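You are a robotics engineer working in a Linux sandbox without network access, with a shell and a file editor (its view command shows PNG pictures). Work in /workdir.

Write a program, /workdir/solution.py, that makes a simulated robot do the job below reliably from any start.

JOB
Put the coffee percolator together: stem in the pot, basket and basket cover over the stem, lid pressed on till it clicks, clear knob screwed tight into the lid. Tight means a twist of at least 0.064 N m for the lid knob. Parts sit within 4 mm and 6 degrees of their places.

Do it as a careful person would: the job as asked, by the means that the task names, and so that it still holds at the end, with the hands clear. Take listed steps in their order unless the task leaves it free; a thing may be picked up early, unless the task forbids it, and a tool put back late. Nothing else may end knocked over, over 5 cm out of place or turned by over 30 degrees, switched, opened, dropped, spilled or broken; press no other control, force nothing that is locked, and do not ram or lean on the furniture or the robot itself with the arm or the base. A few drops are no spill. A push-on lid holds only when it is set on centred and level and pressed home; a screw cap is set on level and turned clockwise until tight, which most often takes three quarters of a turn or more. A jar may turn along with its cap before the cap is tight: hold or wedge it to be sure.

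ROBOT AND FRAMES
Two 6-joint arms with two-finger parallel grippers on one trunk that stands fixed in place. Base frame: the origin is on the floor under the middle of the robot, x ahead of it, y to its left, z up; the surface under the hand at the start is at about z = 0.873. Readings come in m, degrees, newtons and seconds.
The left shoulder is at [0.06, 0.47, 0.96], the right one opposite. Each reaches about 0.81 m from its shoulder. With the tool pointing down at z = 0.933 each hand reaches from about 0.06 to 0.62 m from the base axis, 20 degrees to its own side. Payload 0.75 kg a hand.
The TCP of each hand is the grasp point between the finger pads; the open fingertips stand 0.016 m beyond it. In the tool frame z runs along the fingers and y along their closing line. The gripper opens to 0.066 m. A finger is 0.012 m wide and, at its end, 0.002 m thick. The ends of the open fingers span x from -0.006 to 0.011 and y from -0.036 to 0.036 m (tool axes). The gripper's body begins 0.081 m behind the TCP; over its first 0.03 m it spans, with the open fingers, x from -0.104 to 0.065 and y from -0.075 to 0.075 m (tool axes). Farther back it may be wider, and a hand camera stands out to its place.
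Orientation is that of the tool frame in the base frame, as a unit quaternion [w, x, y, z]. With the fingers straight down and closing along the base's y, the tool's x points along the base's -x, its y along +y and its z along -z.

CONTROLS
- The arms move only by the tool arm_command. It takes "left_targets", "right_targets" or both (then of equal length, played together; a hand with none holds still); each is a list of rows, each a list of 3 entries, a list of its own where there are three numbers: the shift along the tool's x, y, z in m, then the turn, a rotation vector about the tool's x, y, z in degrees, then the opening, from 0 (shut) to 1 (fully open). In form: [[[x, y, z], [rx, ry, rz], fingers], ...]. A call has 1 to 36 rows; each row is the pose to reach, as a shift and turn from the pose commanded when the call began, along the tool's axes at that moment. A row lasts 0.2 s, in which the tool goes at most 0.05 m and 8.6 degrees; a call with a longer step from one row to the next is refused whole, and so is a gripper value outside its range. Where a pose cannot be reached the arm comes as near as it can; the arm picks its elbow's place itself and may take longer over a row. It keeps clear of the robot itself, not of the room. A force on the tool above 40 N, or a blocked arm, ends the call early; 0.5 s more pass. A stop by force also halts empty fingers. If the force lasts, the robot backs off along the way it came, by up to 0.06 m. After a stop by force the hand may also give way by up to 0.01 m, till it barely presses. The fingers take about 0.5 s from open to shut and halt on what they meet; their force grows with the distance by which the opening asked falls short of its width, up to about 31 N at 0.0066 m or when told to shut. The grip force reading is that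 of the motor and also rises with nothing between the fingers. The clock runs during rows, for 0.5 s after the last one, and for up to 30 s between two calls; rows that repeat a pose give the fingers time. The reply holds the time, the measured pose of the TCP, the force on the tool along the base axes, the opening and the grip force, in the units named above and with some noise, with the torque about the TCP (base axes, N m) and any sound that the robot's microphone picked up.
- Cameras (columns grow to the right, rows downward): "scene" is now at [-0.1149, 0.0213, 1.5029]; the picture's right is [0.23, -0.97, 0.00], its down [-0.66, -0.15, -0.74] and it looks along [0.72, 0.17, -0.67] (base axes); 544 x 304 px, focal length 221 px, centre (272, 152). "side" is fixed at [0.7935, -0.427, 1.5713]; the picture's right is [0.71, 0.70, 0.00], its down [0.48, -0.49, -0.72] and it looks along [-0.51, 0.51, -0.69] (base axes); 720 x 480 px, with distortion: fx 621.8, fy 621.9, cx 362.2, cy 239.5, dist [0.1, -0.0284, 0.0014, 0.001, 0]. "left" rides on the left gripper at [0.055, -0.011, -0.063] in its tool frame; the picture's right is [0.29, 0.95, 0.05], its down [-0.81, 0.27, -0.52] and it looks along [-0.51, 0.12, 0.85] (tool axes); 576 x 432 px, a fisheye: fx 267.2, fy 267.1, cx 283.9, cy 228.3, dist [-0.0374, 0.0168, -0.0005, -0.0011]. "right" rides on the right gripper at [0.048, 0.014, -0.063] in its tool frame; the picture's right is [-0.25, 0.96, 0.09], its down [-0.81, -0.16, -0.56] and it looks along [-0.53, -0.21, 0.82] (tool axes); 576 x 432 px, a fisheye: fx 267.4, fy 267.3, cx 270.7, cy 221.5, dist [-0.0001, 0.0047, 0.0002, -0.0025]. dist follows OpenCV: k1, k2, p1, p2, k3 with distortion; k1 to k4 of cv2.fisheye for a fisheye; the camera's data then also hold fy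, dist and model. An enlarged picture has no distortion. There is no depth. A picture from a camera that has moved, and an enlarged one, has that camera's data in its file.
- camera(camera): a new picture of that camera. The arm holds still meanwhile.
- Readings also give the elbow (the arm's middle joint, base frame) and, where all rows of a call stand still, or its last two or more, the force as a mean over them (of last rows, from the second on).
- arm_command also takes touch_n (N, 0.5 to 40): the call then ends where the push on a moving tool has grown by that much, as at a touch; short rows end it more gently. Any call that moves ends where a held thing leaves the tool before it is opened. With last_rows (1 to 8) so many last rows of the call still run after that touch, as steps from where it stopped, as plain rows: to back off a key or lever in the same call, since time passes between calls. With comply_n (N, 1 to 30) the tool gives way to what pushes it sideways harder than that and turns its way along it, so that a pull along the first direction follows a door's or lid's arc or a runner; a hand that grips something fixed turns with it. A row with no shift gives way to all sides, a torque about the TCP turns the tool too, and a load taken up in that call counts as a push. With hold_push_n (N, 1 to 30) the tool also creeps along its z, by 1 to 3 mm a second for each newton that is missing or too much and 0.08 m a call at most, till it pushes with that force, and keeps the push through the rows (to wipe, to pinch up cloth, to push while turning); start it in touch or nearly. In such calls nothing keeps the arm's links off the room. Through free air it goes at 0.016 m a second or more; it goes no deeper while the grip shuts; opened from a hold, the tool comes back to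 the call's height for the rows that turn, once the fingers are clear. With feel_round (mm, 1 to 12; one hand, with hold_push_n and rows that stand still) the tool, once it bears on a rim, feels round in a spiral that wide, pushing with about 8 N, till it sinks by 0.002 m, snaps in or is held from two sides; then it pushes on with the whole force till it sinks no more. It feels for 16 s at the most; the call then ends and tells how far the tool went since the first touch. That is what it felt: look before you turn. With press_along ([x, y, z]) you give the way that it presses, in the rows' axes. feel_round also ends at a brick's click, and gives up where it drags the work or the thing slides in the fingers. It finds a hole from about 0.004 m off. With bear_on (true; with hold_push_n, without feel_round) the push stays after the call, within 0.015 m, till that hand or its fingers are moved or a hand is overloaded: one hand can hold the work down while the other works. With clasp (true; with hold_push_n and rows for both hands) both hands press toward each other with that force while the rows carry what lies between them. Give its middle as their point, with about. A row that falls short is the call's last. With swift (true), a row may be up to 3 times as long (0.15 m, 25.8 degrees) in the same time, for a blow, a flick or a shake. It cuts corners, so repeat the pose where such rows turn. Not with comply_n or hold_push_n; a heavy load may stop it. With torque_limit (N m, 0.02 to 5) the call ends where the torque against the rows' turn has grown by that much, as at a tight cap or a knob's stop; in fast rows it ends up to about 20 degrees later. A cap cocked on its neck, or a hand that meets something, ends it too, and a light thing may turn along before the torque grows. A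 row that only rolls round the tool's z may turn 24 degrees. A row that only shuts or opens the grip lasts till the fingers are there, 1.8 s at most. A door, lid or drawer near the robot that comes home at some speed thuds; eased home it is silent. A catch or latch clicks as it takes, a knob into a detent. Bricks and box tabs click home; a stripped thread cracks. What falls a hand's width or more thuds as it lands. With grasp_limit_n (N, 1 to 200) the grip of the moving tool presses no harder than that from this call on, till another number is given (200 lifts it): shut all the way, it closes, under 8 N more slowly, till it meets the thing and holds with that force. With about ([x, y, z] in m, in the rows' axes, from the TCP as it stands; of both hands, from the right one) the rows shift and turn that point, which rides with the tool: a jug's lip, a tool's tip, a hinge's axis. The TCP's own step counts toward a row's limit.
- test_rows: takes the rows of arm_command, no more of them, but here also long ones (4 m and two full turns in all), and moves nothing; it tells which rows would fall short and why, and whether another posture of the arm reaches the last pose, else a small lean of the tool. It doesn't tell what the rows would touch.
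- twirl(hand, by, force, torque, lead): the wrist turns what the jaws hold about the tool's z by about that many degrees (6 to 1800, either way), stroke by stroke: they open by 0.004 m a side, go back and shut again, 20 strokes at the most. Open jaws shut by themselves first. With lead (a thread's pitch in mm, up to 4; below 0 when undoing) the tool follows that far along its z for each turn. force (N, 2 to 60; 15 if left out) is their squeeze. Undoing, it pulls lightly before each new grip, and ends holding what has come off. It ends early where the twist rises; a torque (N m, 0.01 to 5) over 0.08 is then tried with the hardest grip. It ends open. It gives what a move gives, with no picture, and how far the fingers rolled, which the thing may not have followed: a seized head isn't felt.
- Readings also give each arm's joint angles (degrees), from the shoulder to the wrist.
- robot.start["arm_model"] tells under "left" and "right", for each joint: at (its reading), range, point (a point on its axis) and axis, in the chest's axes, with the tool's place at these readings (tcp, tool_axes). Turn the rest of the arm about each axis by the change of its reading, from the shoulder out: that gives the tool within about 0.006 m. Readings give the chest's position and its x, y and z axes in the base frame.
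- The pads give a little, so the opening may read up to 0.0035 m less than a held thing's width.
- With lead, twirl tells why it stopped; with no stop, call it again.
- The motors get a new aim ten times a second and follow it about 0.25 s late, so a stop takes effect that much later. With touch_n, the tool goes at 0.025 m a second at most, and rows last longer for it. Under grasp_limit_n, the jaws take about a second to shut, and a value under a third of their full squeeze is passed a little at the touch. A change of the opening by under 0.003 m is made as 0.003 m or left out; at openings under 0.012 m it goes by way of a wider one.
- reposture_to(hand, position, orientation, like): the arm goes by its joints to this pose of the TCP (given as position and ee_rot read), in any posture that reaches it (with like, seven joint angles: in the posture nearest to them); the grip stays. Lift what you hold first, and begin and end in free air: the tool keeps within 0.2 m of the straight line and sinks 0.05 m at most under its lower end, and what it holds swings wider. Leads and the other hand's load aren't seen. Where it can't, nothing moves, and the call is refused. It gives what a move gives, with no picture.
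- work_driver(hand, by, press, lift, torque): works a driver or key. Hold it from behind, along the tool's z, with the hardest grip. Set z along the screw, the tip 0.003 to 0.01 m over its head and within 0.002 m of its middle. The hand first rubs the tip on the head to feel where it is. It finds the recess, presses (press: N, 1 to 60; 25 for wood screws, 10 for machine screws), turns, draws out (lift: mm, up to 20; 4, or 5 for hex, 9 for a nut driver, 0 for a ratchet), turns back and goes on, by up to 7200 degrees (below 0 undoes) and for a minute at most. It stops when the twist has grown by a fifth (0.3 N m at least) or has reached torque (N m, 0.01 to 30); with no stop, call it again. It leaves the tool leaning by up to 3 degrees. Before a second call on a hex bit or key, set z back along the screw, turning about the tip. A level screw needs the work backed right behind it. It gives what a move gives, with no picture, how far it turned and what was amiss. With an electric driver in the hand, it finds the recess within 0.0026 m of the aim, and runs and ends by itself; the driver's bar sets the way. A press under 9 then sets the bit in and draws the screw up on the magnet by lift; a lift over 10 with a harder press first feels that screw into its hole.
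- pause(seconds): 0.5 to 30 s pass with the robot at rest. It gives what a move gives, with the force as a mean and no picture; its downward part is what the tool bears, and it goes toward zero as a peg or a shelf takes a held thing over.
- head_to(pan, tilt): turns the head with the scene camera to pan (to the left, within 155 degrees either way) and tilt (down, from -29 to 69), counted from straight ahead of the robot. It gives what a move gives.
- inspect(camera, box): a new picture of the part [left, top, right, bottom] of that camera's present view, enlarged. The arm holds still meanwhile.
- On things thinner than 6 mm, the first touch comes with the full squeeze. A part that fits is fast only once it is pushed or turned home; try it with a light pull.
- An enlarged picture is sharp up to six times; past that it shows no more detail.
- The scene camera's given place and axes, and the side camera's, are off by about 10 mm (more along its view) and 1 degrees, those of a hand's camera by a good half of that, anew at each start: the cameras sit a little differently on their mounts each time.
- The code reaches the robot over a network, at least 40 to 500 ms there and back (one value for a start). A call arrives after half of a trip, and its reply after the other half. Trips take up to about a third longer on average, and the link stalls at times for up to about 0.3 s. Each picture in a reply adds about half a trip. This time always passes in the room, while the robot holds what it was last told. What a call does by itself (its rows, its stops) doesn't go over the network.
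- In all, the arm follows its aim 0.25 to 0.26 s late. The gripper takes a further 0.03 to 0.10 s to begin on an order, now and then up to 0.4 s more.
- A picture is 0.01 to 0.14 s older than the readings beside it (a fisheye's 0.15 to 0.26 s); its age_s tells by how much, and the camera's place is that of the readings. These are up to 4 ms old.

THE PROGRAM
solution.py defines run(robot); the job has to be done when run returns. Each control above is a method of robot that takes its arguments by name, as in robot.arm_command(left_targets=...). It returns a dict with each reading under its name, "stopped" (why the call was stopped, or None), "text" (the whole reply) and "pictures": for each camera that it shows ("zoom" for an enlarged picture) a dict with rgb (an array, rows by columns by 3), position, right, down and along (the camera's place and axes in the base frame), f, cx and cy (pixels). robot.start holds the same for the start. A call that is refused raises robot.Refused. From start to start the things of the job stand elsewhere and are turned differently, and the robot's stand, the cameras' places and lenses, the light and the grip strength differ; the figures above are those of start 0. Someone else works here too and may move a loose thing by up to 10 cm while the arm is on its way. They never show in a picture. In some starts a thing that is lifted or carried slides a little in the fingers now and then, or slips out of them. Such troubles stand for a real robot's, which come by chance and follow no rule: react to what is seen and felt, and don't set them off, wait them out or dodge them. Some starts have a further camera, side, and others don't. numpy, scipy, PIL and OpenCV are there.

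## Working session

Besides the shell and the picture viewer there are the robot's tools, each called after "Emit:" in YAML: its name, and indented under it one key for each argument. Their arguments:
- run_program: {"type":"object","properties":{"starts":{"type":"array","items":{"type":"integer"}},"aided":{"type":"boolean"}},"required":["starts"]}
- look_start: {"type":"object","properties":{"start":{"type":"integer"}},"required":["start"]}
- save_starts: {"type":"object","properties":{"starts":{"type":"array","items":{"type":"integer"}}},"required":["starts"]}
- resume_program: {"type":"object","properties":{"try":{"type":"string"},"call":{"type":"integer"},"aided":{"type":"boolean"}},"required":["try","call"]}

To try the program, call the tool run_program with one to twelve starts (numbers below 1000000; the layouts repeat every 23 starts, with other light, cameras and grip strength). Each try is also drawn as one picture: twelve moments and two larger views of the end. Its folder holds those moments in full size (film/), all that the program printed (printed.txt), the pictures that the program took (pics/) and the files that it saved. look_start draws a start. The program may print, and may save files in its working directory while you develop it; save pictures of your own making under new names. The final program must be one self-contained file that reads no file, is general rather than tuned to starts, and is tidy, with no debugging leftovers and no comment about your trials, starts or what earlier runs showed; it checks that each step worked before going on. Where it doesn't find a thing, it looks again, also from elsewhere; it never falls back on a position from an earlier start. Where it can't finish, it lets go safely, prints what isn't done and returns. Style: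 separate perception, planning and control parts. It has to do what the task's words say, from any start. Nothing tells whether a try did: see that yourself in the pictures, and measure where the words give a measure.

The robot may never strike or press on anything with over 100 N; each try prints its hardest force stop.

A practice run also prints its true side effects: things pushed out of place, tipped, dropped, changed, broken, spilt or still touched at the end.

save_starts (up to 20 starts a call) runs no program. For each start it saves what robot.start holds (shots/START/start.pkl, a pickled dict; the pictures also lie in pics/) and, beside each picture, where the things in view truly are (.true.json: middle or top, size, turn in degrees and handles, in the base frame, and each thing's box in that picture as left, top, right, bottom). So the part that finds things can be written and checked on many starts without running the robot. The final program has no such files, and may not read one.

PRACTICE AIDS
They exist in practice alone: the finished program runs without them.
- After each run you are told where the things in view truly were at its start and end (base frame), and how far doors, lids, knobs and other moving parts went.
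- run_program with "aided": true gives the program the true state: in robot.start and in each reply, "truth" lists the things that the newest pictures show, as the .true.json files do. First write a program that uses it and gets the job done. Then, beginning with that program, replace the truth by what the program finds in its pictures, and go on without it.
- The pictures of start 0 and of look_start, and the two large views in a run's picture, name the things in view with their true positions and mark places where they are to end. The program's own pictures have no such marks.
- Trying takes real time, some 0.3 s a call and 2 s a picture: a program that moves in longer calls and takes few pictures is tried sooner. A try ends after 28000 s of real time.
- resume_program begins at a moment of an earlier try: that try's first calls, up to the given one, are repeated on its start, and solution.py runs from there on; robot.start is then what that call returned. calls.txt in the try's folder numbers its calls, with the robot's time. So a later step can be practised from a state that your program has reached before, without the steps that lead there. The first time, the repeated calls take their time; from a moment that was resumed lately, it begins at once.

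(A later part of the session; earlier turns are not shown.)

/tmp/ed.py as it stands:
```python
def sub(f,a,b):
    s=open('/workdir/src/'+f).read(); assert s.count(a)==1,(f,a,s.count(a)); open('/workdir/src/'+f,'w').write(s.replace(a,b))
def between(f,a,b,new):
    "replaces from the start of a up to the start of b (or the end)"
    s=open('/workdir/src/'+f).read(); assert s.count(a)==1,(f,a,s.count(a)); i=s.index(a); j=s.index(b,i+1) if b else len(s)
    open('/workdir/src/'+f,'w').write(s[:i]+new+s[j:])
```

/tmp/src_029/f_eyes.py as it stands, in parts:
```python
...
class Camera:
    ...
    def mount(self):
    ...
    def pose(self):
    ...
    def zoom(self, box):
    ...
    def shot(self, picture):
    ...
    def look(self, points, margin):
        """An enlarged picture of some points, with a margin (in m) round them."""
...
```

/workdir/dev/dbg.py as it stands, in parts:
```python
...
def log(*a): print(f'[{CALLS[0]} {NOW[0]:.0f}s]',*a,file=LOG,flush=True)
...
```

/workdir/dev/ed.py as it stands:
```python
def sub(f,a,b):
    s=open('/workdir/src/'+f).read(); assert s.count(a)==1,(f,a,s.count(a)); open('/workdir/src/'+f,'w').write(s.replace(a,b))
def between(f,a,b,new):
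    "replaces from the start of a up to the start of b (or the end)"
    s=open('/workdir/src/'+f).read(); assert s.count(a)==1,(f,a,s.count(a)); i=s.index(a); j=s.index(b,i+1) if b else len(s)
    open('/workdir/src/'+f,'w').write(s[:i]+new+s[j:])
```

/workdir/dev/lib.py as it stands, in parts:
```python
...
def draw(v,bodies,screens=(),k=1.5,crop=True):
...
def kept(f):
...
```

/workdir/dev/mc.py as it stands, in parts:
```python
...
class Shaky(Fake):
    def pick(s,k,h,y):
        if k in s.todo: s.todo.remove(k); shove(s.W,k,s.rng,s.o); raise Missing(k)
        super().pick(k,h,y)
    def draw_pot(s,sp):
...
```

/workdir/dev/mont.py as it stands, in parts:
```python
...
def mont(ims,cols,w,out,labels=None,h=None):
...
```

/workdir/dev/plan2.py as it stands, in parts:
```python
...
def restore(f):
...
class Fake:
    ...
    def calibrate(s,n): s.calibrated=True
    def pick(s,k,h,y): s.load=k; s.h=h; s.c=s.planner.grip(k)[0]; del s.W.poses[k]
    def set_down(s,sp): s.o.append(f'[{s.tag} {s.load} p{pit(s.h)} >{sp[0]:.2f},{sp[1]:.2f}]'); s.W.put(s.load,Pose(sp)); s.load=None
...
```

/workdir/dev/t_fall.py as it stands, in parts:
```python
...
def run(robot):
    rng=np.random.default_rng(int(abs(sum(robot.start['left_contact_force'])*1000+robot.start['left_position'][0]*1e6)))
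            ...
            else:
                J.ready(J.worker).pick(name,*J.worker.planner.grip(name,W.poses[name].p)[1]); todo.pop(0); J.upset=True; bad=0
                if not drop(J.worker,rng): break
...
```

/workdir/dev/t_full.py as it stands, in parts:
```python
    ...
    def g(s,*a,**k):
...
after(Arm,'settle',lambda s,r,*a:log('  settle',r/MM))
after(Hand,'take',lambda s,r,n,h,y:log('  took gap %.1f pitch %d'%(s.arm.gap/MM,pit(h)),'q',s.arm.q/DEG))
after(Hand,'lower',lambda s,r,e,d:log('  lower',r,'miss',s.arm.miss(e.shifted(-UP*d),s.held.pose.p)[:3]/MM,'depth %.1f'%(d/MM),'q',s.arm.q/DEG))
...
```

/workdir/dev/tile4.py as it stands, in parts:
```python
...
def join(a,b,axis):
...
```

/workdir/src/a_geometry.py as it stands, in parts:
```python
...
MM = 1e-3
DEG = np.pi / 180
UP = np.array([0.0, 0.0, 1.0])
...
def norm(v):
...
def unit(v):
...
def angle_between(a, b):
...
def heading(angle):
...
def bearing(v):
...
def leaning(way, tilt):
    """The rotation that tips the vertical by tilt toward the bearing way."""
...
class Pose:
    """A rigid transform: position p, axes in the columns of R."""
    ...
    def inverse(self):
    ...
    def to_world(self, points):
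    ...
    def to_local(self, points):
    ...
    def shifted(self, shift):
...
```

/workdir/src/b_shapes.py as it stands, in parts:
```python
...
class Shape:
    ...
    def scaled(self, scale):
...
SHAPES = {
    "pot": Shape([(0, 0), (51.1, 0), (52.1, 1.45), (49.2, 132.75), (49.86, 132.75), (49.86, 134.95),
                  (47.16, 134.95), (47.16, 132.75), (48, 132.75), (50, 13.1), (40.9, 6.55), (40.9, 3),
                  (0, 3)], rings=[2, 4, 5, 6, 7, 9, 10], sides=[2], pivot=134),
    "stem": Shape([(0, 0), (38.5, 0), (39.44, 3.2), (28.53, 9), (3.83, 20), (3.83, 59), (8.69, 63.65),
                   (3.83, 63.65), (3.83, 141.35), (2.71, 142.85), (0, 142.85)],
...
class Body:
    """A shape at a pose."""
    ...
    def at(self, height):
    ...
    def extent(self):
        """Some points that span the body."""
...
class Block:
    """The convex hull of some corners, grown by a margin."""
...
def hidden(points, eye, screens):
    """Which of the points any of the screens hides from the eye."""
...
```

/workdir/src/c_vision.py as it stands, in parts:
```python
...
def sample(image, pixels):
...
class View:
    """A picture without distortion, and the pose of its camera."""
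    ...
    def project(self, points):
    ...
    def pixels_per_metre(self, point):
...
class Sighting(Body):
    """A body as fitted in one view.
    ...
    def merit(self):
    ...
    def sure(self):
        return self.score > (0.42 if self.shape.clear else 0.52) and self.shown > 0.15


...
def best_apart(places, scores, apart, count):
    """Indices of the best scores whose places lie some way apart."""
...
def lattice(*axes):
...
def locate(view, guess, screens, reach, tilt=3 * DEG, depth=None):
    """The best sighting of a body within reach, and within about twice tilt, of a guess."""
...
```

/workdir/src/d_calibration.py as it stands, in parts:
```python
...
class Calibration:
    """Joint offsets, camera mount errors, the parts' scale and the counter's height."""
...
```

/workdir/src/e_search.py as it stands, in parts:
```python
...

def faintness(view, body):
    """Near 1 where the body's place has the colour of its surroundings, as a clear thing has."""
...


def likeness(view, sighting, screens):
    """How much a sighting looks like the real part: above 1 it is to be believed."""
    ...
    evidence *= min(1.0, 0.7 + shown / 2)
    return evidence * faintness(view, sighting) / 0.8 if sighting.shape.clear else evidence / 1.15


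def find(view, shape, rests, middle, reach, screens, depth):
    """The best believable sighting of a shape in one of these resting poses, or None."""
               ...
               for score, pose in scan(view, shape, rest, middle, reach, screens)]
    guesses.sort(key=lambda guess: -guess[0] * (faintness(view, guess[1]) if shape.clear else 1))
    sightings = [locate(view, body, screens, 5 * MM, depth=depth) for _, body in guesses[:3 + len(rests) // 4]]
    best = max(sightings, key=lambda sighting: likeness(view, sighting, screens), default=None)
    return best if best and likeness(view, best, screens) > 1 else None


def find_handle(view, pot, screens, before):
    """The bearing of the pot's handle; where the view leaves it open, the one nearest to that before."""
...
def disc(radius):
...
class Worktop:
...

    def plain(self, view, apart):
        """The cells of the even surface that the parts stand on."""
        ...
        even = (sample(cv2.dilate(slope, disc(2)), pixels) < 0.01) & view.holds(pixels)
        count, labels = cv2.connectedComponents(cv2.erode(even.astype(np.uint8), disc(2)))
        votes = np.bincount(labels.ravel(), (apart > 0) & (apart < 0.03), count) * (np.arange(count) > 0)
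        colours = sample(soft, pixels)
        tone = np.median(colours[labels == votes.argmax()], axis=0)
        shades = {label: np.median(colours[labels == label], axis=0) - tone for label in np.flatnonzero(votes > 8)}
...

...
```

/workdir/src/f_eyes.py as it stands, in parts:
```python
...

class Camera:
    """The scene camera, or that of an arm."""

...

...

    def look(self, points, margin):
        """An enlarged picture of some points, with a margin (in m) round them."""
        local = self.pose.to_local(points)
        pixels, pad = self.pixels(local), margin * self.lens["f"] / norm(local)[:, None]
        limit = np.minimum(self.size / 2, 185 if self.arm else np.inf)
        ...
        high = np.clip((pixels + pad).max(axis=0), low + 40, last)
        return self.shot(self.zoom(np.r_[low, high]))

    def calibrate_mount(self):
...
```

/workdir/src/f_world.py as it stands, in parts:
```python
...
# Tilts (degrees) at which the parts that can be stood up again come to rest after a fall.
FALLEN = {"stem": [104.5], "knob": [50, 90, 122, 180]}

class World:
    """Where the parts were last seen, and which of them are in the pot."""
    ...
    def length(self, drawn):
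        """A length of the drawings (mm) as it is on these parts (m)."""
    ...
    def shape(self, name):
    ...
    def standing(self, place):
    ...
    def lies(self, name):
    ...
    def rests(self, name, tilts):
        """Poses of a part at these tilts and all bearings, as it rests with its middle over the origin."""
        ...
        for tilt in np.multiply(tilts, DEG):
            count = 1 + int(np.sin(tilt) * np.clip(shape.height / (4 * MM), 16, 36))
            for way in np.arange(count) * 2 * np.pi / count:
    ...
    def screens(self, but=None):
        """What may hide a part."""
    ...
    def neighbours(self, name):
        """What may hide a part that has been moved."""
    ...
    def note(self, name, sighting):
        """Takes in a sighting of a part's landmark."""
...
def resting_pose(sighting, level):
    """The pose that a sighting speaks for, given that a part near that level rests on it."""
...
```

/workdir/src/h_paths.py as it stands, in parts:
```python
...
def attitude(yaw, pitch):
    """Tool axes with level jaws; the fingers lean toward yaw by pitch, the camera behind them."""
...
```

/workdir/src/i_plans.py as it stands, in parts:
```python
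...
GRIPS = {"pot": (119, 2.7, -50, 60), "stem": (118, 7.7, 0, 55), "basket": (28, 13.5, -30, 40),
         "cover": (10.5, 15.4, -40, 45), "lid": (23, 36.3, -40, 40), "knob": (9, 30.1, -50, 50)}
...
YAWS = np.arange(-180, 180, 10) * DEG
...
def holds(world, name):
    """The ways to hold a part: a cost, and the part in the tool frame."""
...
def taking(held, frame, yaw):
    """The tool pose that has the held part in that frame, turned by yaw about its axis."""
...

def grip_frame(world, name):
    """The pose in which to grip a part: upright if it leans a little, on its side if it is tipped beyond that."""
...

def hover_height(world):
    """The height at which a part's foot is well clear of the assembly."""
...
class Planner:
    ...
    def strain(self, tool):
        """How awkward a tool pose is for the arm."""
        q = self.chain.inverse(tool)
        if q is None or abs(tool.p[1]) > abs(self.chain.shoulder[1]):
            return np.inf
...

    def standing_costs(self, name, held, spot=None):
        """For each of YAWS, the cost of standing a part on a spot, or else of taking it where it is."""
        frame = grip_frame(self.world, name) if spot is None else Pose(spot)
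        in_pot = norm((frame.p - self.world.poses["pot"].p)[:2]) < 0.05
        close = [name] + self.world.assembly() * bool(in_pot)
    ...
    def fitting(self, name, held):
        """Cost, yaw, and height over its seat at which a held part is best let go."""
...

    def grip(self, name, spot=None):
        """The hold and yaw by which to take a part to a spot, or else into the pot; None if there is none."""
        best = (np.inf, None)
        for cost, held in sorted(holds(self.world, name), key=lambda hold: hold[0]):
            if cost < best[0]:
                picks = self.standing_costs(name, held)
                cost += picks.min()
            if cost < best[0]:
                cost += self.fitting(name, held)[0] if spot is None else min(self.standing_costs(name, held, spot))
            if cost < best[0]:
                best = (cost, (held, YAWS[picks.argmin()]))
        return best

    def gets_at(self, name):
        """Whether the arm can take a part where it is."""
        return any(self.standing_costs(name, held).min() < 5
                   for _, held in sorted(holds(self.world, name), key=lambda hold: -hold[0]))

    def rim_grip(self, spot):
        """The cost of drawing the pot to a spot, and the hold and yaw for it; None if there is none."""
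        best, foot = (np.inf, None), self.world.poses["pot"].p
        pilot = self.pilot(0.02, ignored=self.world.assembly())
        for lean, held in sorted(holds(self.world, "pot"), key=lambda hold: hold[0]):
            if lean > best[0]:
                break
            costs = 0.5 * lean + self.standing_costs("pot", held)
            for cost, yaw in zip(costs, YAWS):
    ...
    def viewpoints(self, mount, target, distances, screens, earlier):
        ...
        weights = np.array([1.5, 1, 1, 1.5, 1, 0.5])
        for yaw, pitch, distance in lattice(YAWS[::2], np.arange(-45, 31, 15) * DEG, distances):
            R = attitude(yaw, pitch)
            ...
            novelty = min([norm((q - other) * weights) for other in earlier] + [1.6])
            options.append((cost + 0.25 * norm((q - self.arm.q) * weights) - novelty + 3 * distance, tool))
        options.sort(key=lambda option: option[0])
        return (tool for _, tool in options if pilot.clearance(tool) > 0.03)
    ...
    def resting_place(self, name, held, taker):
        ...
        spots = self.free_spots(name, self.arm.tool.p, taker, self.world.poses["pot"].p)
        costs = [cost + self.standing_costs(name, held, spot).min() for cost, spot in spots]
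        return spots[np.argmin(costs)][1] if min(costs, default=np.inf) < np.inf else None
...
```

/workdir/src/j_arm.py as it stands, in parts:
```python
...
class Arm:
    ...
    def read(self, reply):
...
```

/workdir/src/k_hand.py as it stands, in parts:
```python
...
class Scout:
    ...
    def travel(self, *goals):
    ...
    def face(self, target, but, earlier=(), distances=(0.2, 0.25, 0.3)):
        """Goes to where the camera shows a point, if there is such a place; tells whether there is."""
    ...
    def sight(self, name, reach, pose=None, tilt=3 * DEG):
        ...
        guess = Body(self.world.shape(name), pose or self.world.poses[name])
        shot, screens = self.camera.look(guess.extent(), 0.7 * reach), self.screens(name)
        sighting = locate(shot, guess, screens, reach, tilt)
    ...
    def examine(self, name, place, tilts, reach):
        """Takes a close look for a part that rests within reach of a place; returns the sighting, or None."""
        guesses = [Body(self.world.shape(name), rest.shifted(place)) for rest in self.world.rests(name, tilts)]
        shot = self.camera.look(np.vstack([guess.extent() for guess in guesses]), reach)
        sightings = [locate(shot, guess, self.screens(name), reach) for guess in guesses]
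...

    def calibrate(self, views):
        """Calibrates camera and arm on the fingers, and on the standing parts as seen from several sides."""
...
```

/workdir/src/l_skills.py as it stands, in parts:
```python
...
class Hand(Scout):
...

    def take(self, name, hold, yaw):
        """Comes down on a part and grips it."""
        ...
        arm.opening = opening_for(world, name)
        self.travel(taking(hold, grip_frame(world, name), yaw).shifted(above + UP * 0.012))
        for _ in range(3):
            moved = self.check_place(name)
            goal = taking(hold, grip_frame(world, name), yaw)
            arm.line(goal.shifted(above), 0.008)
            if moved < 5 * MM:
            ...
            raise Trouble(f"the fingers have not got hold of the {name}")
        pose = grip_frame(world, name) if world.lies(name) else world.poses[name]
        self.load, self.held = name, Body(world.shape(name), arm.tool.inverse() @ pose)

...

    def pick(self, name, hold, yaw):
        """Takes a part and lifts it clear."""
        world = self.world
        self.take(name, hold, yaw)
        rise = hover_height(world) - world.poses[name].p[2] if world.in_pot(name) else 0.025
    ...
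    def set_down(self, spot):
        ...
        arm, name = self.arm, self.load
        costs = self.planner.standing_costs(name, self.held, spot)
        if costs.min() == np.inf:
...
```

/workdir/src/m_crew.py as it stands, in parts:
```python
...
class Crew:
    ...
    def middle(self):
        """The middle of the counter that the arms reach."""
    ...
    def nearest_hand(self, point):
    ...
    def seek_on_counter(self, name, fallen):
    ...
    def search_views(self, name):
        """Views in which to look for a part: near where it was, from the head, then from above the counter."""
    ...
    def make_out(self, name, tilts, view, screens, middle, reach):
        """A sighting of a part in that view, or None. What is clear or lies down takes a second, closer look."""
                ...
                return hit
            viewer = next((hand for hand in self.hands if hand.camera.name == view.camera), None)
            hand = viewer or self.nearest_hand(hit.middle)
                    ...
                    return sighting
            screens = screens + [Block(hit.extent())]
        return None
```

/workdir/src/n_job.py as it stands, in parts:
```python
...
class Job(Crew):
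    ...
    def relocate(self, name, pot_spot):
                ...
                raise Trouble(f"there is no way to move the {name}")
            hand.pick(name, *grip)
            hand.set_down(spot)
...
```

View /workdir/view/m.png

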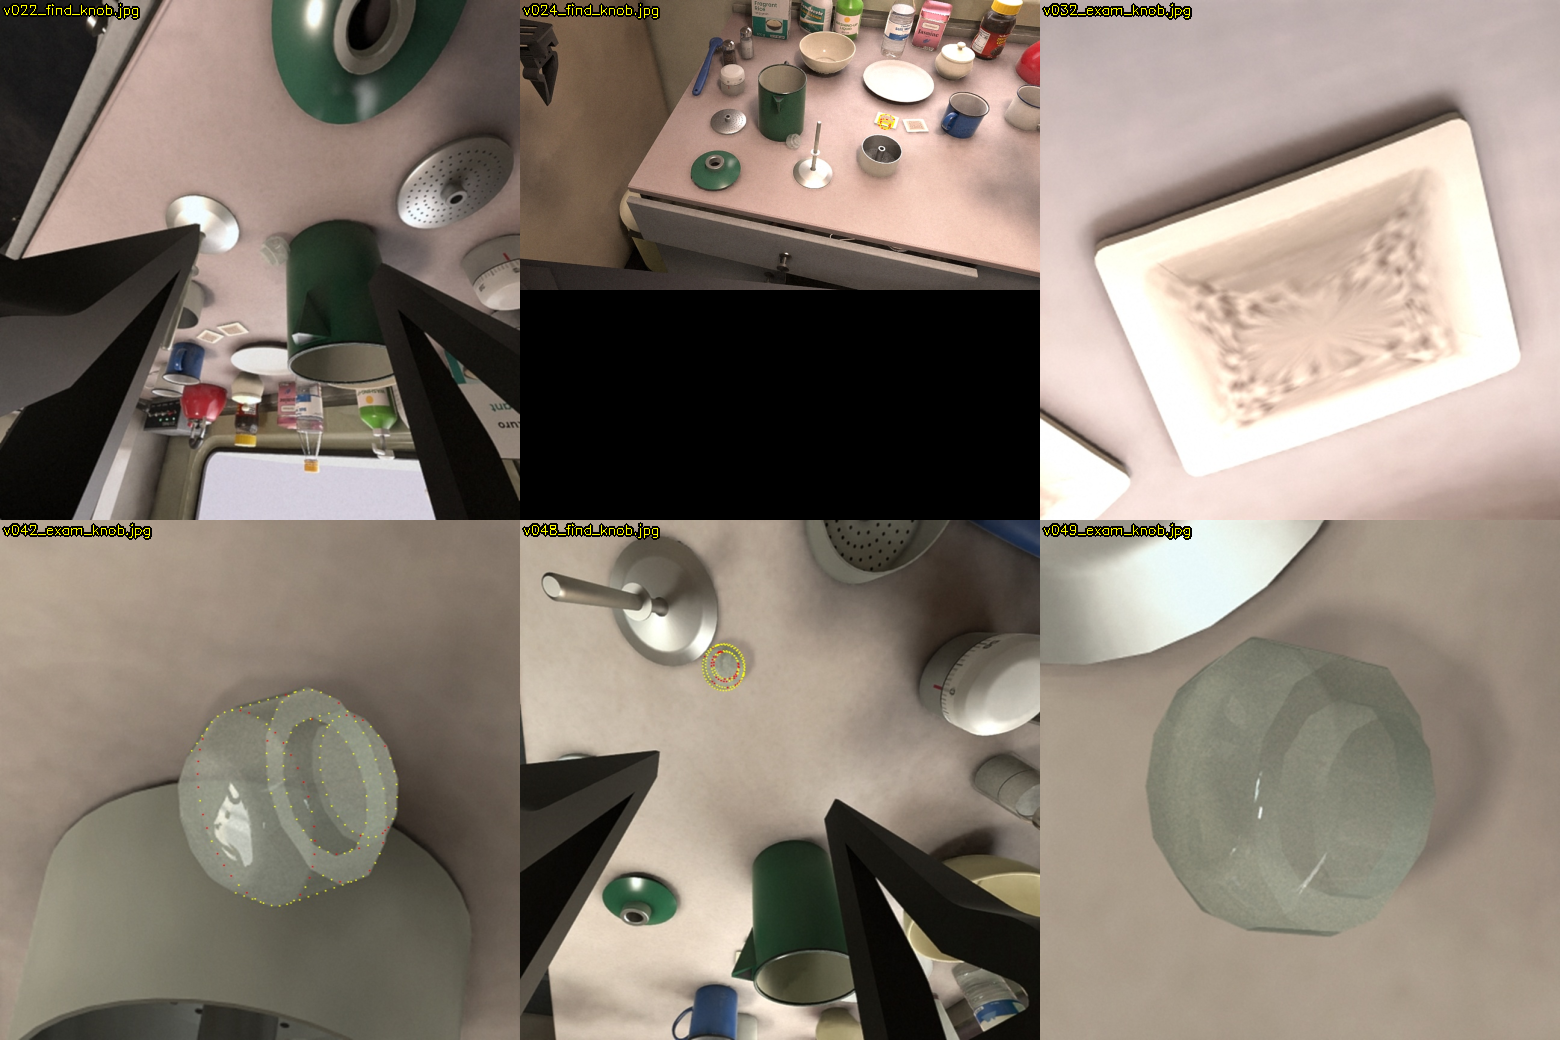

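```bash
cd /workdir/dev && cat > kx.py <<'E'
from lib import *
W=World(Calibration({},0.87))
def coarse(v,p,dens,gain):
    k=min(1,dens*1000/v.pixels_per_metre(p)); im=cv2.resize(v.rgb.astype(np.float32),None,fx=k,fy=k,interpolation=cv2.INTER_AREA)*gain
    return View(dict(rgb=im,f=v.focal*k,cx=(v.centre[0]+.5)*k,cy=(v.centre[1]+.5)*k),v.pose)
CASES=[('117',19,90),('122',18,129),('122',28,50),('122',37,90),('126',16,0),('126',28,0),('126',33,90),('126',42,51),('126',49,50),('126',57,50),('126',60,-2),('126',62,-2),('117',32,-1),('117',35,-2),('117',37,-1),('117',39,-2),('117',44,-1),('117',51,-1)]
def run(v,D):
    W.shape=lambda n:SHAPES[n].scaled(D['scale'])
    G=[locate(v,Body(W.shape('knob'),r.shifted(D['place'])),D['screens'],D['reach']) for r in W.rests('knob',[0,50,90,128,180])]
    G.sort(key=lambda g:-g.merit()); g=G[0]; h=next(h for h in G if angle_between(h.pose.axis,g.pose.axis)>30*DEG); return g,h
if __name__=='__main__':
  for dens,gain in eval(sys.argv[1]):
    o=[]
    for s,n,t in CASES:
        v,D=kept(f'/workdir/runs/035_start{s}/v{n:03d}_exam_knob.pkl'); g,h=run(coarse(v,D['place'],dens,gain),D)
        o.append(f'{t}:{angle_between(UP,g.pose.axis)/DEG:.0f} {g.merit()*100:.0f}/{h.merit()*100:.0f}')
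    print(dens,gain,' | '.join(o),flush=True)
E
(OMP_NUM_THREADS=1 timeout 570 python3 kx.py "[(6,1),(6,2),(99,1)]" & OMP_NUM_THREADS=1 timeout 570 python3 kx.py "[(4,1),(4,2),(3,1.5)]"; wait)
```

```text
4 1 90:90 74/44 | 129:90 52/50 | 50:51 70/59 | 90:0 57/51 | 0:1 80/64 | 0:0 75/61 | 90:91 67/50 | 51:51 81/69 | 50:51 67/56 | 50:51 67/55 | -2:51 67/58 | -2:88 34/28 | -1:129 53/53 | -2:128 19/16 | -1:90 42/42 | -2:129 15/15 | -1:125 41/33 | -1:51 48/47
6 1 90:90 70/39 | 129:90 49/49 | 50:50 63/50 | 90:49 57/56 | 0:0 74/56 | 0:0 68/55 | 90:91 64/47 | 51:51 70/56 | 50:51 59/50 | 50:51 57/48 | -2:51 55/51 | -2:88 33/28 | -1:129 45/43 | -2:127 17/14 | -1:53 36/34 | -2:90 12/12 | -1:125 42/27 | -1:128 42/41
4 2 90:90 78/56 | 129:90 62/62 | 50:51 77/68 | 90:91 77/67 | 0:0 84/70 | 0:0 81/68 | 90:91 76/61 | 51:51 84/74 | 50:51 75/66 | 50:51 74/64 | -2:51 73/67 | -2:88 43/31 | -1:129 59/55 | -2:90 26/23 | -1:47 51/48 | -2:89 28/27 | -1:125 43/41 | -1:52 53/51
6 2 90:90 76/50 | 129:51 60/58 | 50:50 71/59 | 90:49 73/66 | 0:0 79/64 | 0:0 75/62 | 90:90 71/54 | 51:51 74/66 | 50:130 62/52 | 50:128 58/55 | -2:128 61/60 | -2:88 38/31 | -1:129 55/50 | -2:89 26/25 | -1:91 45/45 | -2:89 26/25 | -1:125 46/35 | -1:90 50/49
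3 1.5 90:90 79/54 | 129:90 62/60 | 50:51 78/66 | 90:0 64/59 | 0:1 85/72 | 0:0 82/71 | 90:91 75/61 | 51:50 85/77 | 50:51 75/67 | 50:51 77/66 | -2:51 75/68 | -2:88 40/29 | -1:51 64/63 | -2:128 21/20 | -1:128 51/50 | -2:89 23/22 | -1:125 53/45 | -1:127 52/51
99 1 90:90 63/33 | 129:52 48/43 | 50:50 58/42 | 90:49 55/49 | 0:0 66/50 | 0:0 57/48 | 90:90 54/37 | 51:50 66/53 | 50:130 42/34 | 50:128 41/37 | -2:128 40/38 | -2:88 29/19 | -1:128 39/37 | -2:50 13/13 | -1:127 31/31 | -2:91 15/13 | -1:125 34/24 | -1:128 42/41
```

```bash
cd /workdir/dev && cat > kx2.py <<'E'
from kx import *
import re
o=[]
for d in sorted(glob.glob('/workdir/runs/03[0-5]*')):
    for m in re.finditer(r'v(\d+) (knob) sc ([\d.]+) sh ([\d.]+) lk (\S+) r(\d+)',open(d+'/log.txt').read()):
        if d.endswith('032_start126') and int(m[1])>52: continue
        v,D=kept(f'{d}/v{int(m[1]):03d}_knob.pkl'); g=locate(v,D['guess'],D['screens'],D['reach']); h=locate(coarse(v,g.pose.p,4,1),D['guess'],D['screens'],D['reach'])
        o.append((h.score,g.score,norm(h.middle-g.middle)/MM,norm(h.middle-D['guess'].middle)/MM,norm(g.middle-D['guess'].middle)/MM,float(m[5]),int(m[6]),d[-12:]+' '+m[1]))
o.sort(); print(len(o))
for x in o[:14]+[x for x in o[14:] if x[2]>1.5]: print('%.2f was %.2f apart %.1f d %.1f was %.1f lk %.1f r%d %s'%x)
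a=np.array([x[:7] for x in o]); print(np.median(a,axis=0)); b=a[(a[:,6]==8)&(a[:,5]<.5)]; print('hover',np.median(b,axis=0))
ims=[]
for s,n in (('122',18),('122',37),('117',32)):
    v,D=kept(f'/workdir/runs/035_start{s}/v{n:03d}_exam_knob.pkl'); ims.append(draw(v,run(coarse(v,D['place'],4,1),D)[0],D['screens']))
mont(ims,3,450,'/workdir/view/m.png')
E
timeout 570 python3 kx2.py
```

```text
141
0.10 was 0.06 apart 3.2 d 22.8 was 21.7 lk 0.1 r15 035_start117 13
0.33 was 0.28 apart 43.6 d 52.0 was 19.7 lk 0.8 r15 035_start126 47
0.38 was 0.40 apart 7.1 d 7.0 was 2.3 lk 1.1 r8 035_start122 22
0.39 was 0.45 apart 25.8 d 20.4 was 5.4 lk 1.1 r16 035_start122 23
0.43 was 0.38 apart 12.5 d 16.1 was 4.4 lk 0.0 r8 035_start122 20
0.44 was 0.42 apart 8.5 d 14.7 was 7.9 lk 0.0 r16 035_start122 21
0.48 was 0.44 apart 2.0 d 2.9 was 1.1 lk 0.8 r15 035_start122 19
0.51 was 0.36 apart 23.6 d 10.1 was 14.0 lk 1.1 r15 035_start122 24
0.57 was 0.37 apart 0.3 d 9.5 was 9.3 lk 0.0 r15 032_start126 51
0.58 was 0.46 apart 0.9 d 0.7 was 1.5 lk 0.0 r8 /031_start45 60
0.58 was 0.46 apart 0.1 d 0.7 was 0.7 lk 0.9 r8 030_start104 54
0.58 was 0.44 apart 0.9 d 0.4 was 0.9 lk 0.0 r8 034_start117 89
0.59 was 0.50 apart 0.2 d 0.7 was 0.6 lk 0.0 r15 035_start122 29
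0.60 was 0.53 apart 0.1 d 0.7 was 0.7 lk 0.0 r8 /030_start39 42
0.66 was 0.59 apart 4.1 d 1.7 was 2.6 lk 0.0 r8 /030_start44 48
0.68 was 0.60 apart 1.5 d 0.6 was 2.0 lk 1.5 r15 035_start126 34
0.73 was 0.50 apart 6.3 d 0.6 was 6.5 lk 0.0 r8 032_start126 45
[0.717 0.558 0.425 0.974 1.03  0.29  8.   ]
hover [0.706 0.54  0.524 0.882 0.872 0.    8.   ]
```

View /workdir/view/m.png

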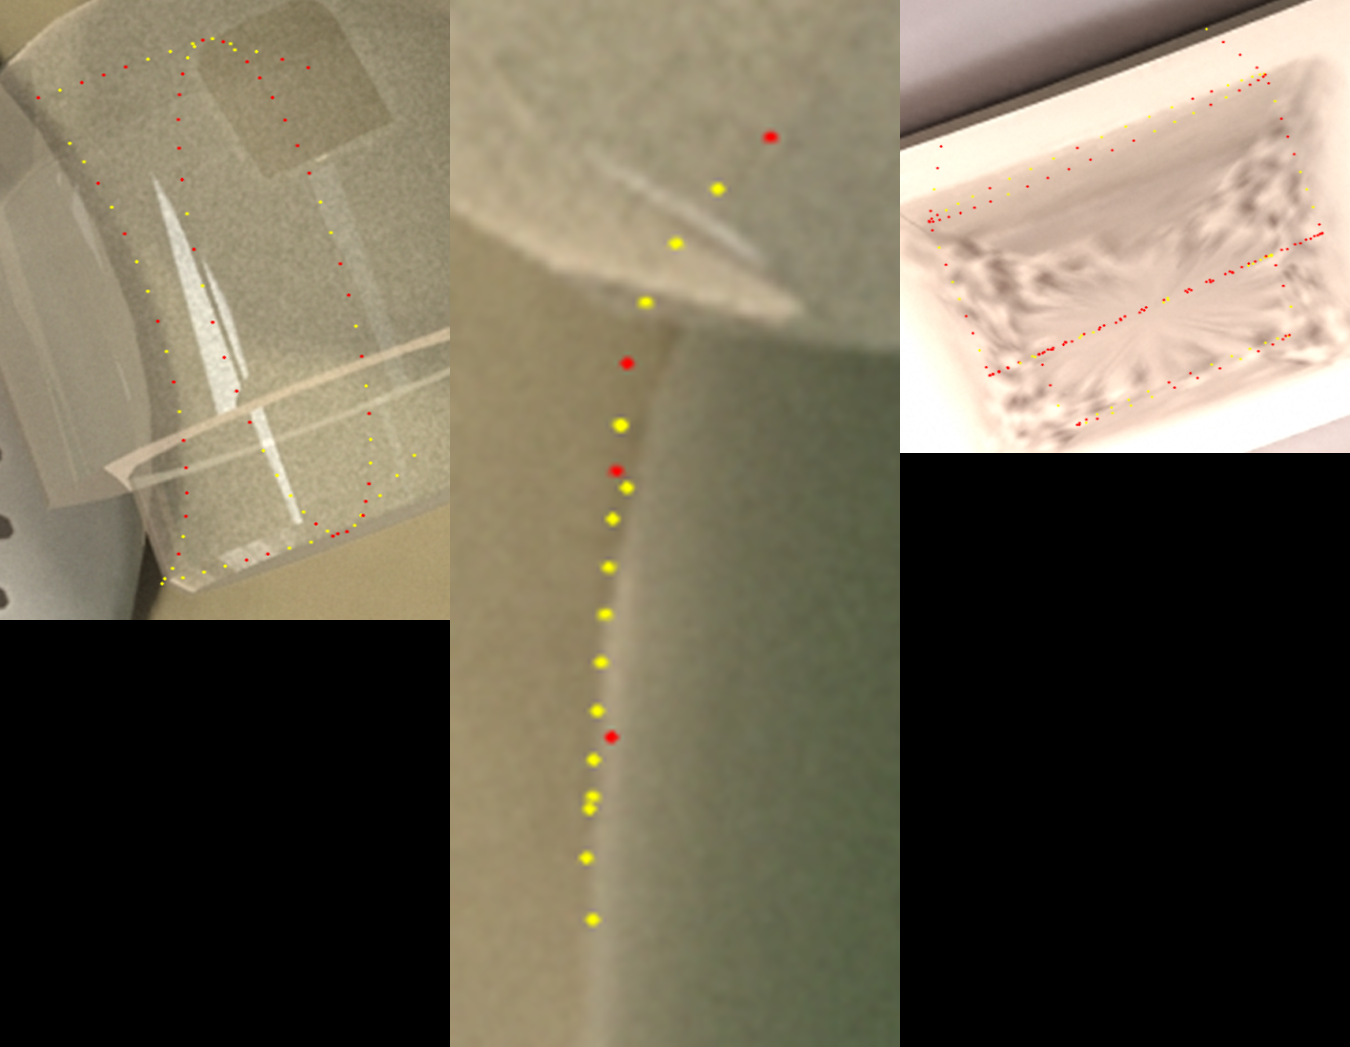

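```bash
cd /workdir/dev && python3 - <<'E'
from ed import *
sub('f_eyes.py','''class Camera:
''','''def reduced(picture, factor):
    """The picture with fewer pixels, on which faint edges stand out from the grain."""
    rgb = cv2.resize(picture["rgb"], None, fx=factor, fy=factor, interpolation=cv2.INTER_AREA)
    return dict(picture, rgb=rgb, **{key: picture[key] * factor for key in ("f", "cx", "cy")})


class Camera:
''')
between('f_eyes.py','''    def look(self, points, margin):''','''        pixels, pad =''','''    def look(self, bodies, margin):
        """An enlarged picture of the places of some bodies, with a margin (in m) round them."""
        local = self.pose.to_local(np.vstack([body.extent() for body in bodies]))
''')
sub('f_eyes.py','''        return self.shot(self.zoom(np.r_[low, high]))
''','''        picture = self.zoom(np.r_[low, high])
        if bodies[0].shape.clear:
            picture = reduced(picture, np.clip(local[:, 2].mean() / picture["f"] / (0.25 * MM), 0.1, 1))
        return self.shot(picture)
''')
sub('k_hand.py','self.camera.look(guess.extent(), 0.7 * reach)','self.camera.look([guess], 0.7 * reach)')
between('k_hand.py','''        shot = self.camera.look(np.vstack(''','''    def calibrate(self''','''        shot, screens = self.camera.look(guesses, reach), self.screens(name)
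        sightings = [locate(shot, guess, screens, reach, 5 * DEG) for guess in guesses]
        return max((one for one in sightings if one.sure() and one.shown > 0.35), key=Sighting.merit, default=None)

''')
sub('c_vision.py','(0.42 if self.shape.clear else 0.52)','0.52')
sub('f_world.py','[50, 90, 122, 180]','[50, 90, 128, 180]')
sub('f_world.py','np.clip(shape.height / (4 * MM), 16, 36)','np.clip(shape.height / (4 * MM), 20, 36)')
between('e_search.py','def faintness(view, body):','def likeness','''def faintness(view, body, screens):
    """Near 1 where the counter has much the same colour at the body's place as round it, as with a clear thing."""
    eye, ticks = view.pose, np.linspace(-1.4, 1.4, 15) * body.shape.radius
    points = body.middle + lattice(ticks, ticks, [0]) @ eye.R.T
    points = points[~hidden(points + unit(points - eye.p) * 0.05, eye.p, screens)]
    if len(points) < 60:
        return 0.0
    colours = np.log(sample(view.image, view.project(points)[None])[0] + 10)
    contrast = np.percentile(abs(colours - np.median(colours, axis=0)).mean(axis=1), 70)
    return np.exp(-(contrast / 0.21) ** 4)


''')
sub('e_search.py','faintness(view, sighting)','faintness(view, sighting, screens)')
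sub('e_search.py','''    guesses.sort(key=lambda guess: -guess[0] * (faintness(view, guess[1]) if shape.clear else 1))
    sightings = [locate(view, body, screens, 5 * MM, depth=depth) for _, body in guesses[:3 + len(rests) // 4]]
''','''    guesses.sort(key=lambda guess: -guess[0] * (faintness(view, guess[1], screens) if shape.clear else 1))
    sightings = [locate(view, body, screens, 5 * MM, depth=depth) for _, body in guesses[:3 + len(rests) // 4]]
''')
between('m_crew.py','''            viewer = next(''','''            screens = screens + [Block(hit''','''            hand = self.nearest_hand(hit.middle)
            if hand.face(hit.middle, name):
                place = world.standing(Body(hit.shape, resting_pose(hit, world.counter)).middle).p
                sighting = hand.examine(name, place, [0, *FALLEN[name]], 0.01)
                if sighting and sighting.merit() > 0.56:
                    return sighting
''')
between('i_plans.py','''        for yaw, pitch, distance in lattice(YAWS[::2]''','''            q = self.chain.inverse(tool)
            novelty''','''        marks = target + np.array([0 * UP] + [0.012 * heading(angle) for angle in YAWS[::9]])
        for yaw, pitch, distance in lattice(YAWS[::2], np.arange(-45, 31, 15) * DEG, distances):
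            R = attitude(yaw, pitch)
            tool = Pose(target - R @ mount.to_world(unit([0, -0.4, 1]) * distance), R)
            eye, cost = tool.to_world(mount.p), 0.3 * self.strain(tool)
            if cost == np.inf or unit(eye - target)[2] < 0.5 or (lost := hidden(marks, eye, screens))[0]:
                continue
''')
sub('i_plans.py','''            options.append((cost + 0.25 * norm((q - self.arm.q) * weights) - novelty + 3 * distance, tool))
''','''            cost += lost.sum() + 0.25 * norm((q - self.arm.q) * weights) - novelty + 3 * distance
            options.append((cost, tool))
''')
between('i_plans.py','def grip_frame(world, name):','def hover_height','''def grip_frame(world, name, righting=True):
    """The pose in which to grip a part: on its side if it lies and is to be stood up, or else upright."""
    body, tips = world.body(name), world.length(GRIPS[name][0]) + 5 * MM
    tilt = angle_between(UP, body.pose.axis)
    on_side = leaning(bearing(body.pose.axis), tilt if tilt < 112 * DEG else np.pi / 2)
    R = on_side if righting and world.lies(name) else np.eye(3)
    return Pose(body.at(tips) - R[:, 2] * tips, R)


''')
between('i_plans.py','''    def standing_costs(self''','''        in_pot = norm(''','''    def standing_costs(self, name, held, frame):
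        """For each of YAWS, the cost of taking a part in that frame, or of leaving it there."""
''')
between('i_plans.py','''    def grip(self, name, spot=None):''','''    def rim_grip''','''    def grip(self, name, spot=None):
        """The cost of taking a part to a spot, or else into the pot, and the grip for it; None if there is none.

        A fallen knob is so near a ball that it may also be moved as it lies.
        """
        world, best = self.world, (np.inf, None)
        ways = (True, False) if name == "knob" and world.lies(name) and spot is not None else (True,)
        for righting, (cost, held) in itertools.product(ways, sorted(holds(world, name), key=lambda hold: hold[0])):
            cost += 0 if righting else 15
            if cost < best[0]:
                picks = self.standing_costs(name, held, grip_frame(world, name, righting))
                cost += picks.min()
            if cost < best[0]:
                cost += self.fitting(name, held)[0] if spot is None else min(self.standing_costs(name, held, Pose(spot)))
            if cost < best[0]:
                best = (cost, (held, YAWS[picks.argmin()], righting))
        return best

    def gets_at(self, name):
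        """Whether the arm can take a part where it is."""
        return any(self.standing_costs(name, held, grip_frame(self.world, name)).min() < 5
                   for _, held in sorted(holds(self.world, name), key=lambda hold: -hold[0]))

''')
sub('i_plans.py','self.standing_costs("pot", held)','self.standing_costs("pot", held, Pose(foot))')
sub('i_plans.py','self.standing_costs(name, held, spot).min() for','self.standing_costs(name, held, Pose(spot)).min() for')
sub('l_skills.py','self.planner.standing_costs(name, self.held, spot)','self.planner.standing_costs(name, self.held, Pose(spot))')
sub('l_skills.py','def take(self, name, hold, yaw):','def take(self, name, hold, yaw, righting=True):')
sub('l_skills.py','self.travel(taking(hold, grip_frame(world, name), yaw)','self.travel(taking(hold, grip_frame(world, name, righting), yaw)')
sub('l_skills.py','''            goal = taking(hold, grip_frame(world, name), yaw)
''','''            frame = grip_frame(world, name, righting)
            goal = taking(hold, frame, yaw)
''')
sub('l_skills.py','''        pose = grip_frame(world, name) if world.lies(name) else world.poses[name]
''','''        pose = frame if world.lies(name) else world.poses[name]
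''')
sub('l_skills.py','''def pick(self, name, hold, yaw):''','''def pick(self, name, grip):''')
sub('l_skills.py','''self.take(name, hold, yaw)''','''self.take(name, *grip)''')
sub('n_job.py','''            hand.pick(name, *grip)''','''            hand.pick(name, grip)''')
sub('n_job.py','''.pick(name, *grip)''','''.pick(name, grip)''')
E
sed -i 's/def pick(s,k,h,y): s.load=k; s.h=h;/def pick(s,k,g): s.load=k; s.h=g[0];/' plan2.py; sed -i 's/def pick(s,k,h,y):/def pick(s,k,g):/; s/super().pick(k,h,y)/super().pick(k,g)/' mc.py; sed -i 's/lambda s,r,n,h,y:log/lambda s,r,n,h,*y:log/' t_full.py; sed -i 's/pick(name,\*J/pick(name,J/' t_fall.py
cat > kf.py <<'E'
from lib import *
W=World(Calibration({},0.87))
for s,n in [a.split(':') for a in sys.argv[1:]]:
    v,D=kept(glob.glob(f'/workdir/runs/{s}/v{int(n):03d}_*.pkl')[0]); k=D['name']; W.shape=lambda n:SHAPES[n].scaled(D['scale']); t=time.time()
    if 'place' in D:
        from kx import coarse
        v=coarse(v,D['place'],4,1); G=[locate(v,Body(W.shape(k),r.shifted(D['place'])),D['screens'],D['reach'],5*DEG) for r in W.rests(k,[0,*FALLEN[k]])]; G=sorted([g for g in G if g.shown>.35],key=lambda g:-g.merit())
        print(s,n,[f'{g.merit():.2f} t{angle_between(UP,g.pose.axis)/DEG:.0f} w{bearing(g.pose.axis)/DEG:.0f}' for g in G[:4]],round(time.time()-t)); continue
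    for tilts in [0],FALLEN[k]:
        g=find(v,W.shape(k),W.rests(k,tilts),D['middle'],D['reach'],D['screens'],0.02); print(s,n,len(tilts),g and (g.middle,round(likeness(v,g,D['screens']),2)),round(time.time()-t))
E
timeout 500 python3 kf.py 035_start122:18 035_start122:37 035_start117:22 035_start117:24 035_start117:40 035_start126:48
```

```text
035_start122 18 ['0.72 t129 w-179', '0.51 t90 w84', '0.50 t126 w62', '0.50 t91 w48'] 9
035_start122 37 ['0.39 t87 w67', '0.39 t50 w1', '0.33 t45 w45', '0.32 t47 w178'] 5
035_start117 22 1 None 1
035_start117 22 4 (array([0.497, 0.063, 0.866]), np.float64(1.12)) 26
035_start117 24 1 None 3
035_start117 24 4 (array([ 0.509, -0.03 ,  0.858]), np.float64(1.5)) 129
035_start117 40 1 None 1
035_start117 40 4 None 19
035_start126 48 1 (array([0.395, 0.237, 0.891]), np.float64(1.27)) 1
035_start126 48 4 (array([0.394, 0.236, 0.885]), np.float64(1.21)) 30
```

```bash
cd /workdir/dev && python3 - <<'E'
from ed import *
between('e_search.py','''    def plain(self, view, apart):''','''        count, labels =''','''    def texture(self, view):
        """For each cell: its colour in a view, whether it is in the picture, and whether it looks even there."""
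        soft = np.log(cv2.GaussianBlur(view.image, (0, 0), 1.2) + 25)
        across, down = cv2.Sobel(soft, -1, 1, 0), cv2.Sobel(soft, -1, 0, 1)
        upright_seam, level_seam = (slice(middle - 6, middle + 6) for middle in view.size // 2)
        across[:, upright_seam] = down[level_seam] = 0
        slope = np.hypot(across, down).mean(axis=2) / 8
        slope -= cv2.morphologyEx(slope, cv2.MORPH_OPEN, disc(5))
        pixels = view.project(self.points).reshape(*self.SHAPE, 2)
        shown = view.holds(pixels)
        return sample(soft, pixels), shown, shown & (sample(cv2.dilate(slope, disc(2)), pixels) < 0.01)

    def oddities(self, view, screens, middle, reach, radius):
        """Where a view shows something of about that radius on the bare counter, within reach of middle."""
        _, shown, even = self.texture(view)
        known = hidden(self.points, view.pose.p, screens).reshape(self.SHAPE) | (self.distance == 0)
        odd = (shown & ~even) & (cv2.dilate(known.astype(np.uint8), disc(2)) == 0)
        shares = cv2.GaussianBlur(odd.astype(float), (0, 0), 0.7 * radius / self.CELL).ravel()
        shares[(shares < 0.25) | (norm(self.points - middle) > reach)] = -np.inf
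        behind, eye = self.points[best_apart(self.points, shares, 3 * radius, 3)], view.pose.p
        return behind + (eye - behind) * radius / (eye[2] - behind[:, 2:])

    def plain(self, view, apart):
        """The cells of the even surface that the parts stand on."""
        colours, _, even = self.texture(view)
''')
sub('e_search.py','''        colours = sample(soft, pixels)
''','')
E
cat > ko.py <<'E'
from plan2 import *
for s,n in [a.split(':') for a in sys.argv[1:]]:
    W=restore(f'/workdir/runs/{s}/state_survey.pkl')[0]
    for n in n.split(','):
        v,D=kept(glob.glob(f'/workdir/runs/{s}/v{int(n):03d}_*.pkl')[0]); t=time.time(); print(s,n,W.worktop.oddities(v,D['screens'],D['middle'],D['reach'],0.015)[:,:2].round(3).tolist(),round(time.time()-t,1))
E
python3 ko.py 035_start117:22,24,40,42 035_start126:48,56; grep -h "find knob" ../runs/035_start122/log.txt ../runs/035_start126/log.txt | head -14 | cut -c1-90; python3 ko.py 035_start122:16,27,35 035_start126:15,23,27,32,41
```

```text
035_start117 22 [[0.466, 0.014]] 0.2
035_start117 24 [[0.458, 0.012], [0.657, -0.085], [0.603, 0.121]] 0.2
035_start117 40 [] 0.2
035_start117 42 [[0.616, -0.201], [0.601, -0.242]] 0.2
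035_start126 48 [[0.4, 0.238]] 0.2
035_start126 56 [[0.657, 0.047], [0.395, 0.235], [0.696, 0.024]] 0.2
[36 76s]   v12 find knob scene rests 1 lk 1.43 [471.2 212.1 852.1] 1.00
[57 128s]   v16 find knob left rests 1 None
[57 128s]   v17 find knob left rests 45 lk 1.18 [424.8  62.7 832.1] 0.67
[80 196s]   v25 find knob left rests 1 None
[80 196s]   v26 find knob left rests 45 None
[85 221s]   v27 find knob scene rests 1 lk 1.28 [387.2 147.7 865.5] 1.00
[121 302s]   v35 find knob left rests 1 None
[121 302s]   v36 find knob left rests 45 lk 1.16 [570.2  12.  815.8] 0.64
[37 92s]   v11 find knob scene rests 1 lk 1.42 [390.6 197.9 873. ] 1.00
[58 157s]   v15 find knob left rests 1 lk 1.28 [436.9 216.8 866. ] 1.00
[101 260s]   v23 find knob left rests 1 lk 1.53 [383.8 165.1 865. ] 1.00
[120 306s]   v27 find knob left rests 1 lk 1.61 [381.2 191.6 862.5] 1.00
[145 372s]   v31 find knob left rests 1 None
[145 372s]   v32 find knob left rests 45 lk 1.25 [403.9  38.9 887. ] 0.67
035_start122 16 [[0.411, 0.094], [0.574, 0.12], [0.463, 0.235]] 0.2
035_start122 27 [[0.384, 0.149], [0.583, 0.125], [0.614, 0.157]] 0.2
035_start122 35 [[0.513, 0.03], [0.58, 0.112]] 0.2
035_start126 15 [[0.434, 0.213]] 0.2
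035_start126 23 [[0.381, 0.163]] 0.2
035_start126 27 [[0.38, 0.191]] 0.2
035_start126 32 [[0.41, 0.035], [0.513, 0.002]] 0.2
035_start126 41 [[0.409, 0.219]] 0.2
```

```bash
cd /workdir/dev && python3 - <<'E'
from ed import *
between('m_crew.py','''    def seek_on_counter(self''','''    def search_views''','''    def seek_on_counter(self, name, fallen):
        world = self.world
        for view, screens, middle, reach in self.search_views(name):
            screens = screens + world.neighbours(name)
            if sighting := self.make_out(name, fallen, view, screens, middle, reach):
                world.note(name, sighting)
                if name == "pot":
                    world.handle = find_handle(view, world.body("pot"), screens, world.handle)
                return True
        return False

''')
between('m_crew.py','''    def make_out(self''',None,'''    def make_out(self, name, fallen, view, screens, middle, reach):
        """A sighting of a part that is in that view, or None. What is clear or lies down takes a closer look."""
        world = self.world
        landmark, height = world.landmark(name)
        shape = world.shape(landmark)
        hit = find(view, shape, [Pose(UP * height)], middle, reach, screens, 0.02)
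        if hit and not shape.clear:
            return hit
        if fallen and name == "stem":
            hit = find(view, shape, world.rests(name, FALLEN[name]), middle, reach, screens, 0.02)
        leads = [Body(shape, resting_pose(hit, world.counter)).middle] if hit else []
        if shape.clear:
            leads += list(world.worktop.oddities(view, screens, middle, reach, shape.radius))
        for lead in leads:
            hand = self.nearest_hand(lead)
            if hand.face(lead, name):
                sighting = hand.examine(name, world.standing(lead).p, [0, *FALLEN[name]], 0.016)
                if sighting and sighting.merit() > 0.56:
                    return sighting
        return None
''')
E
cd .. && dev/mk.sh dev/dbg.py dev/t_full.py dev/t_fall.py
```

```text
2540 solution.py
```

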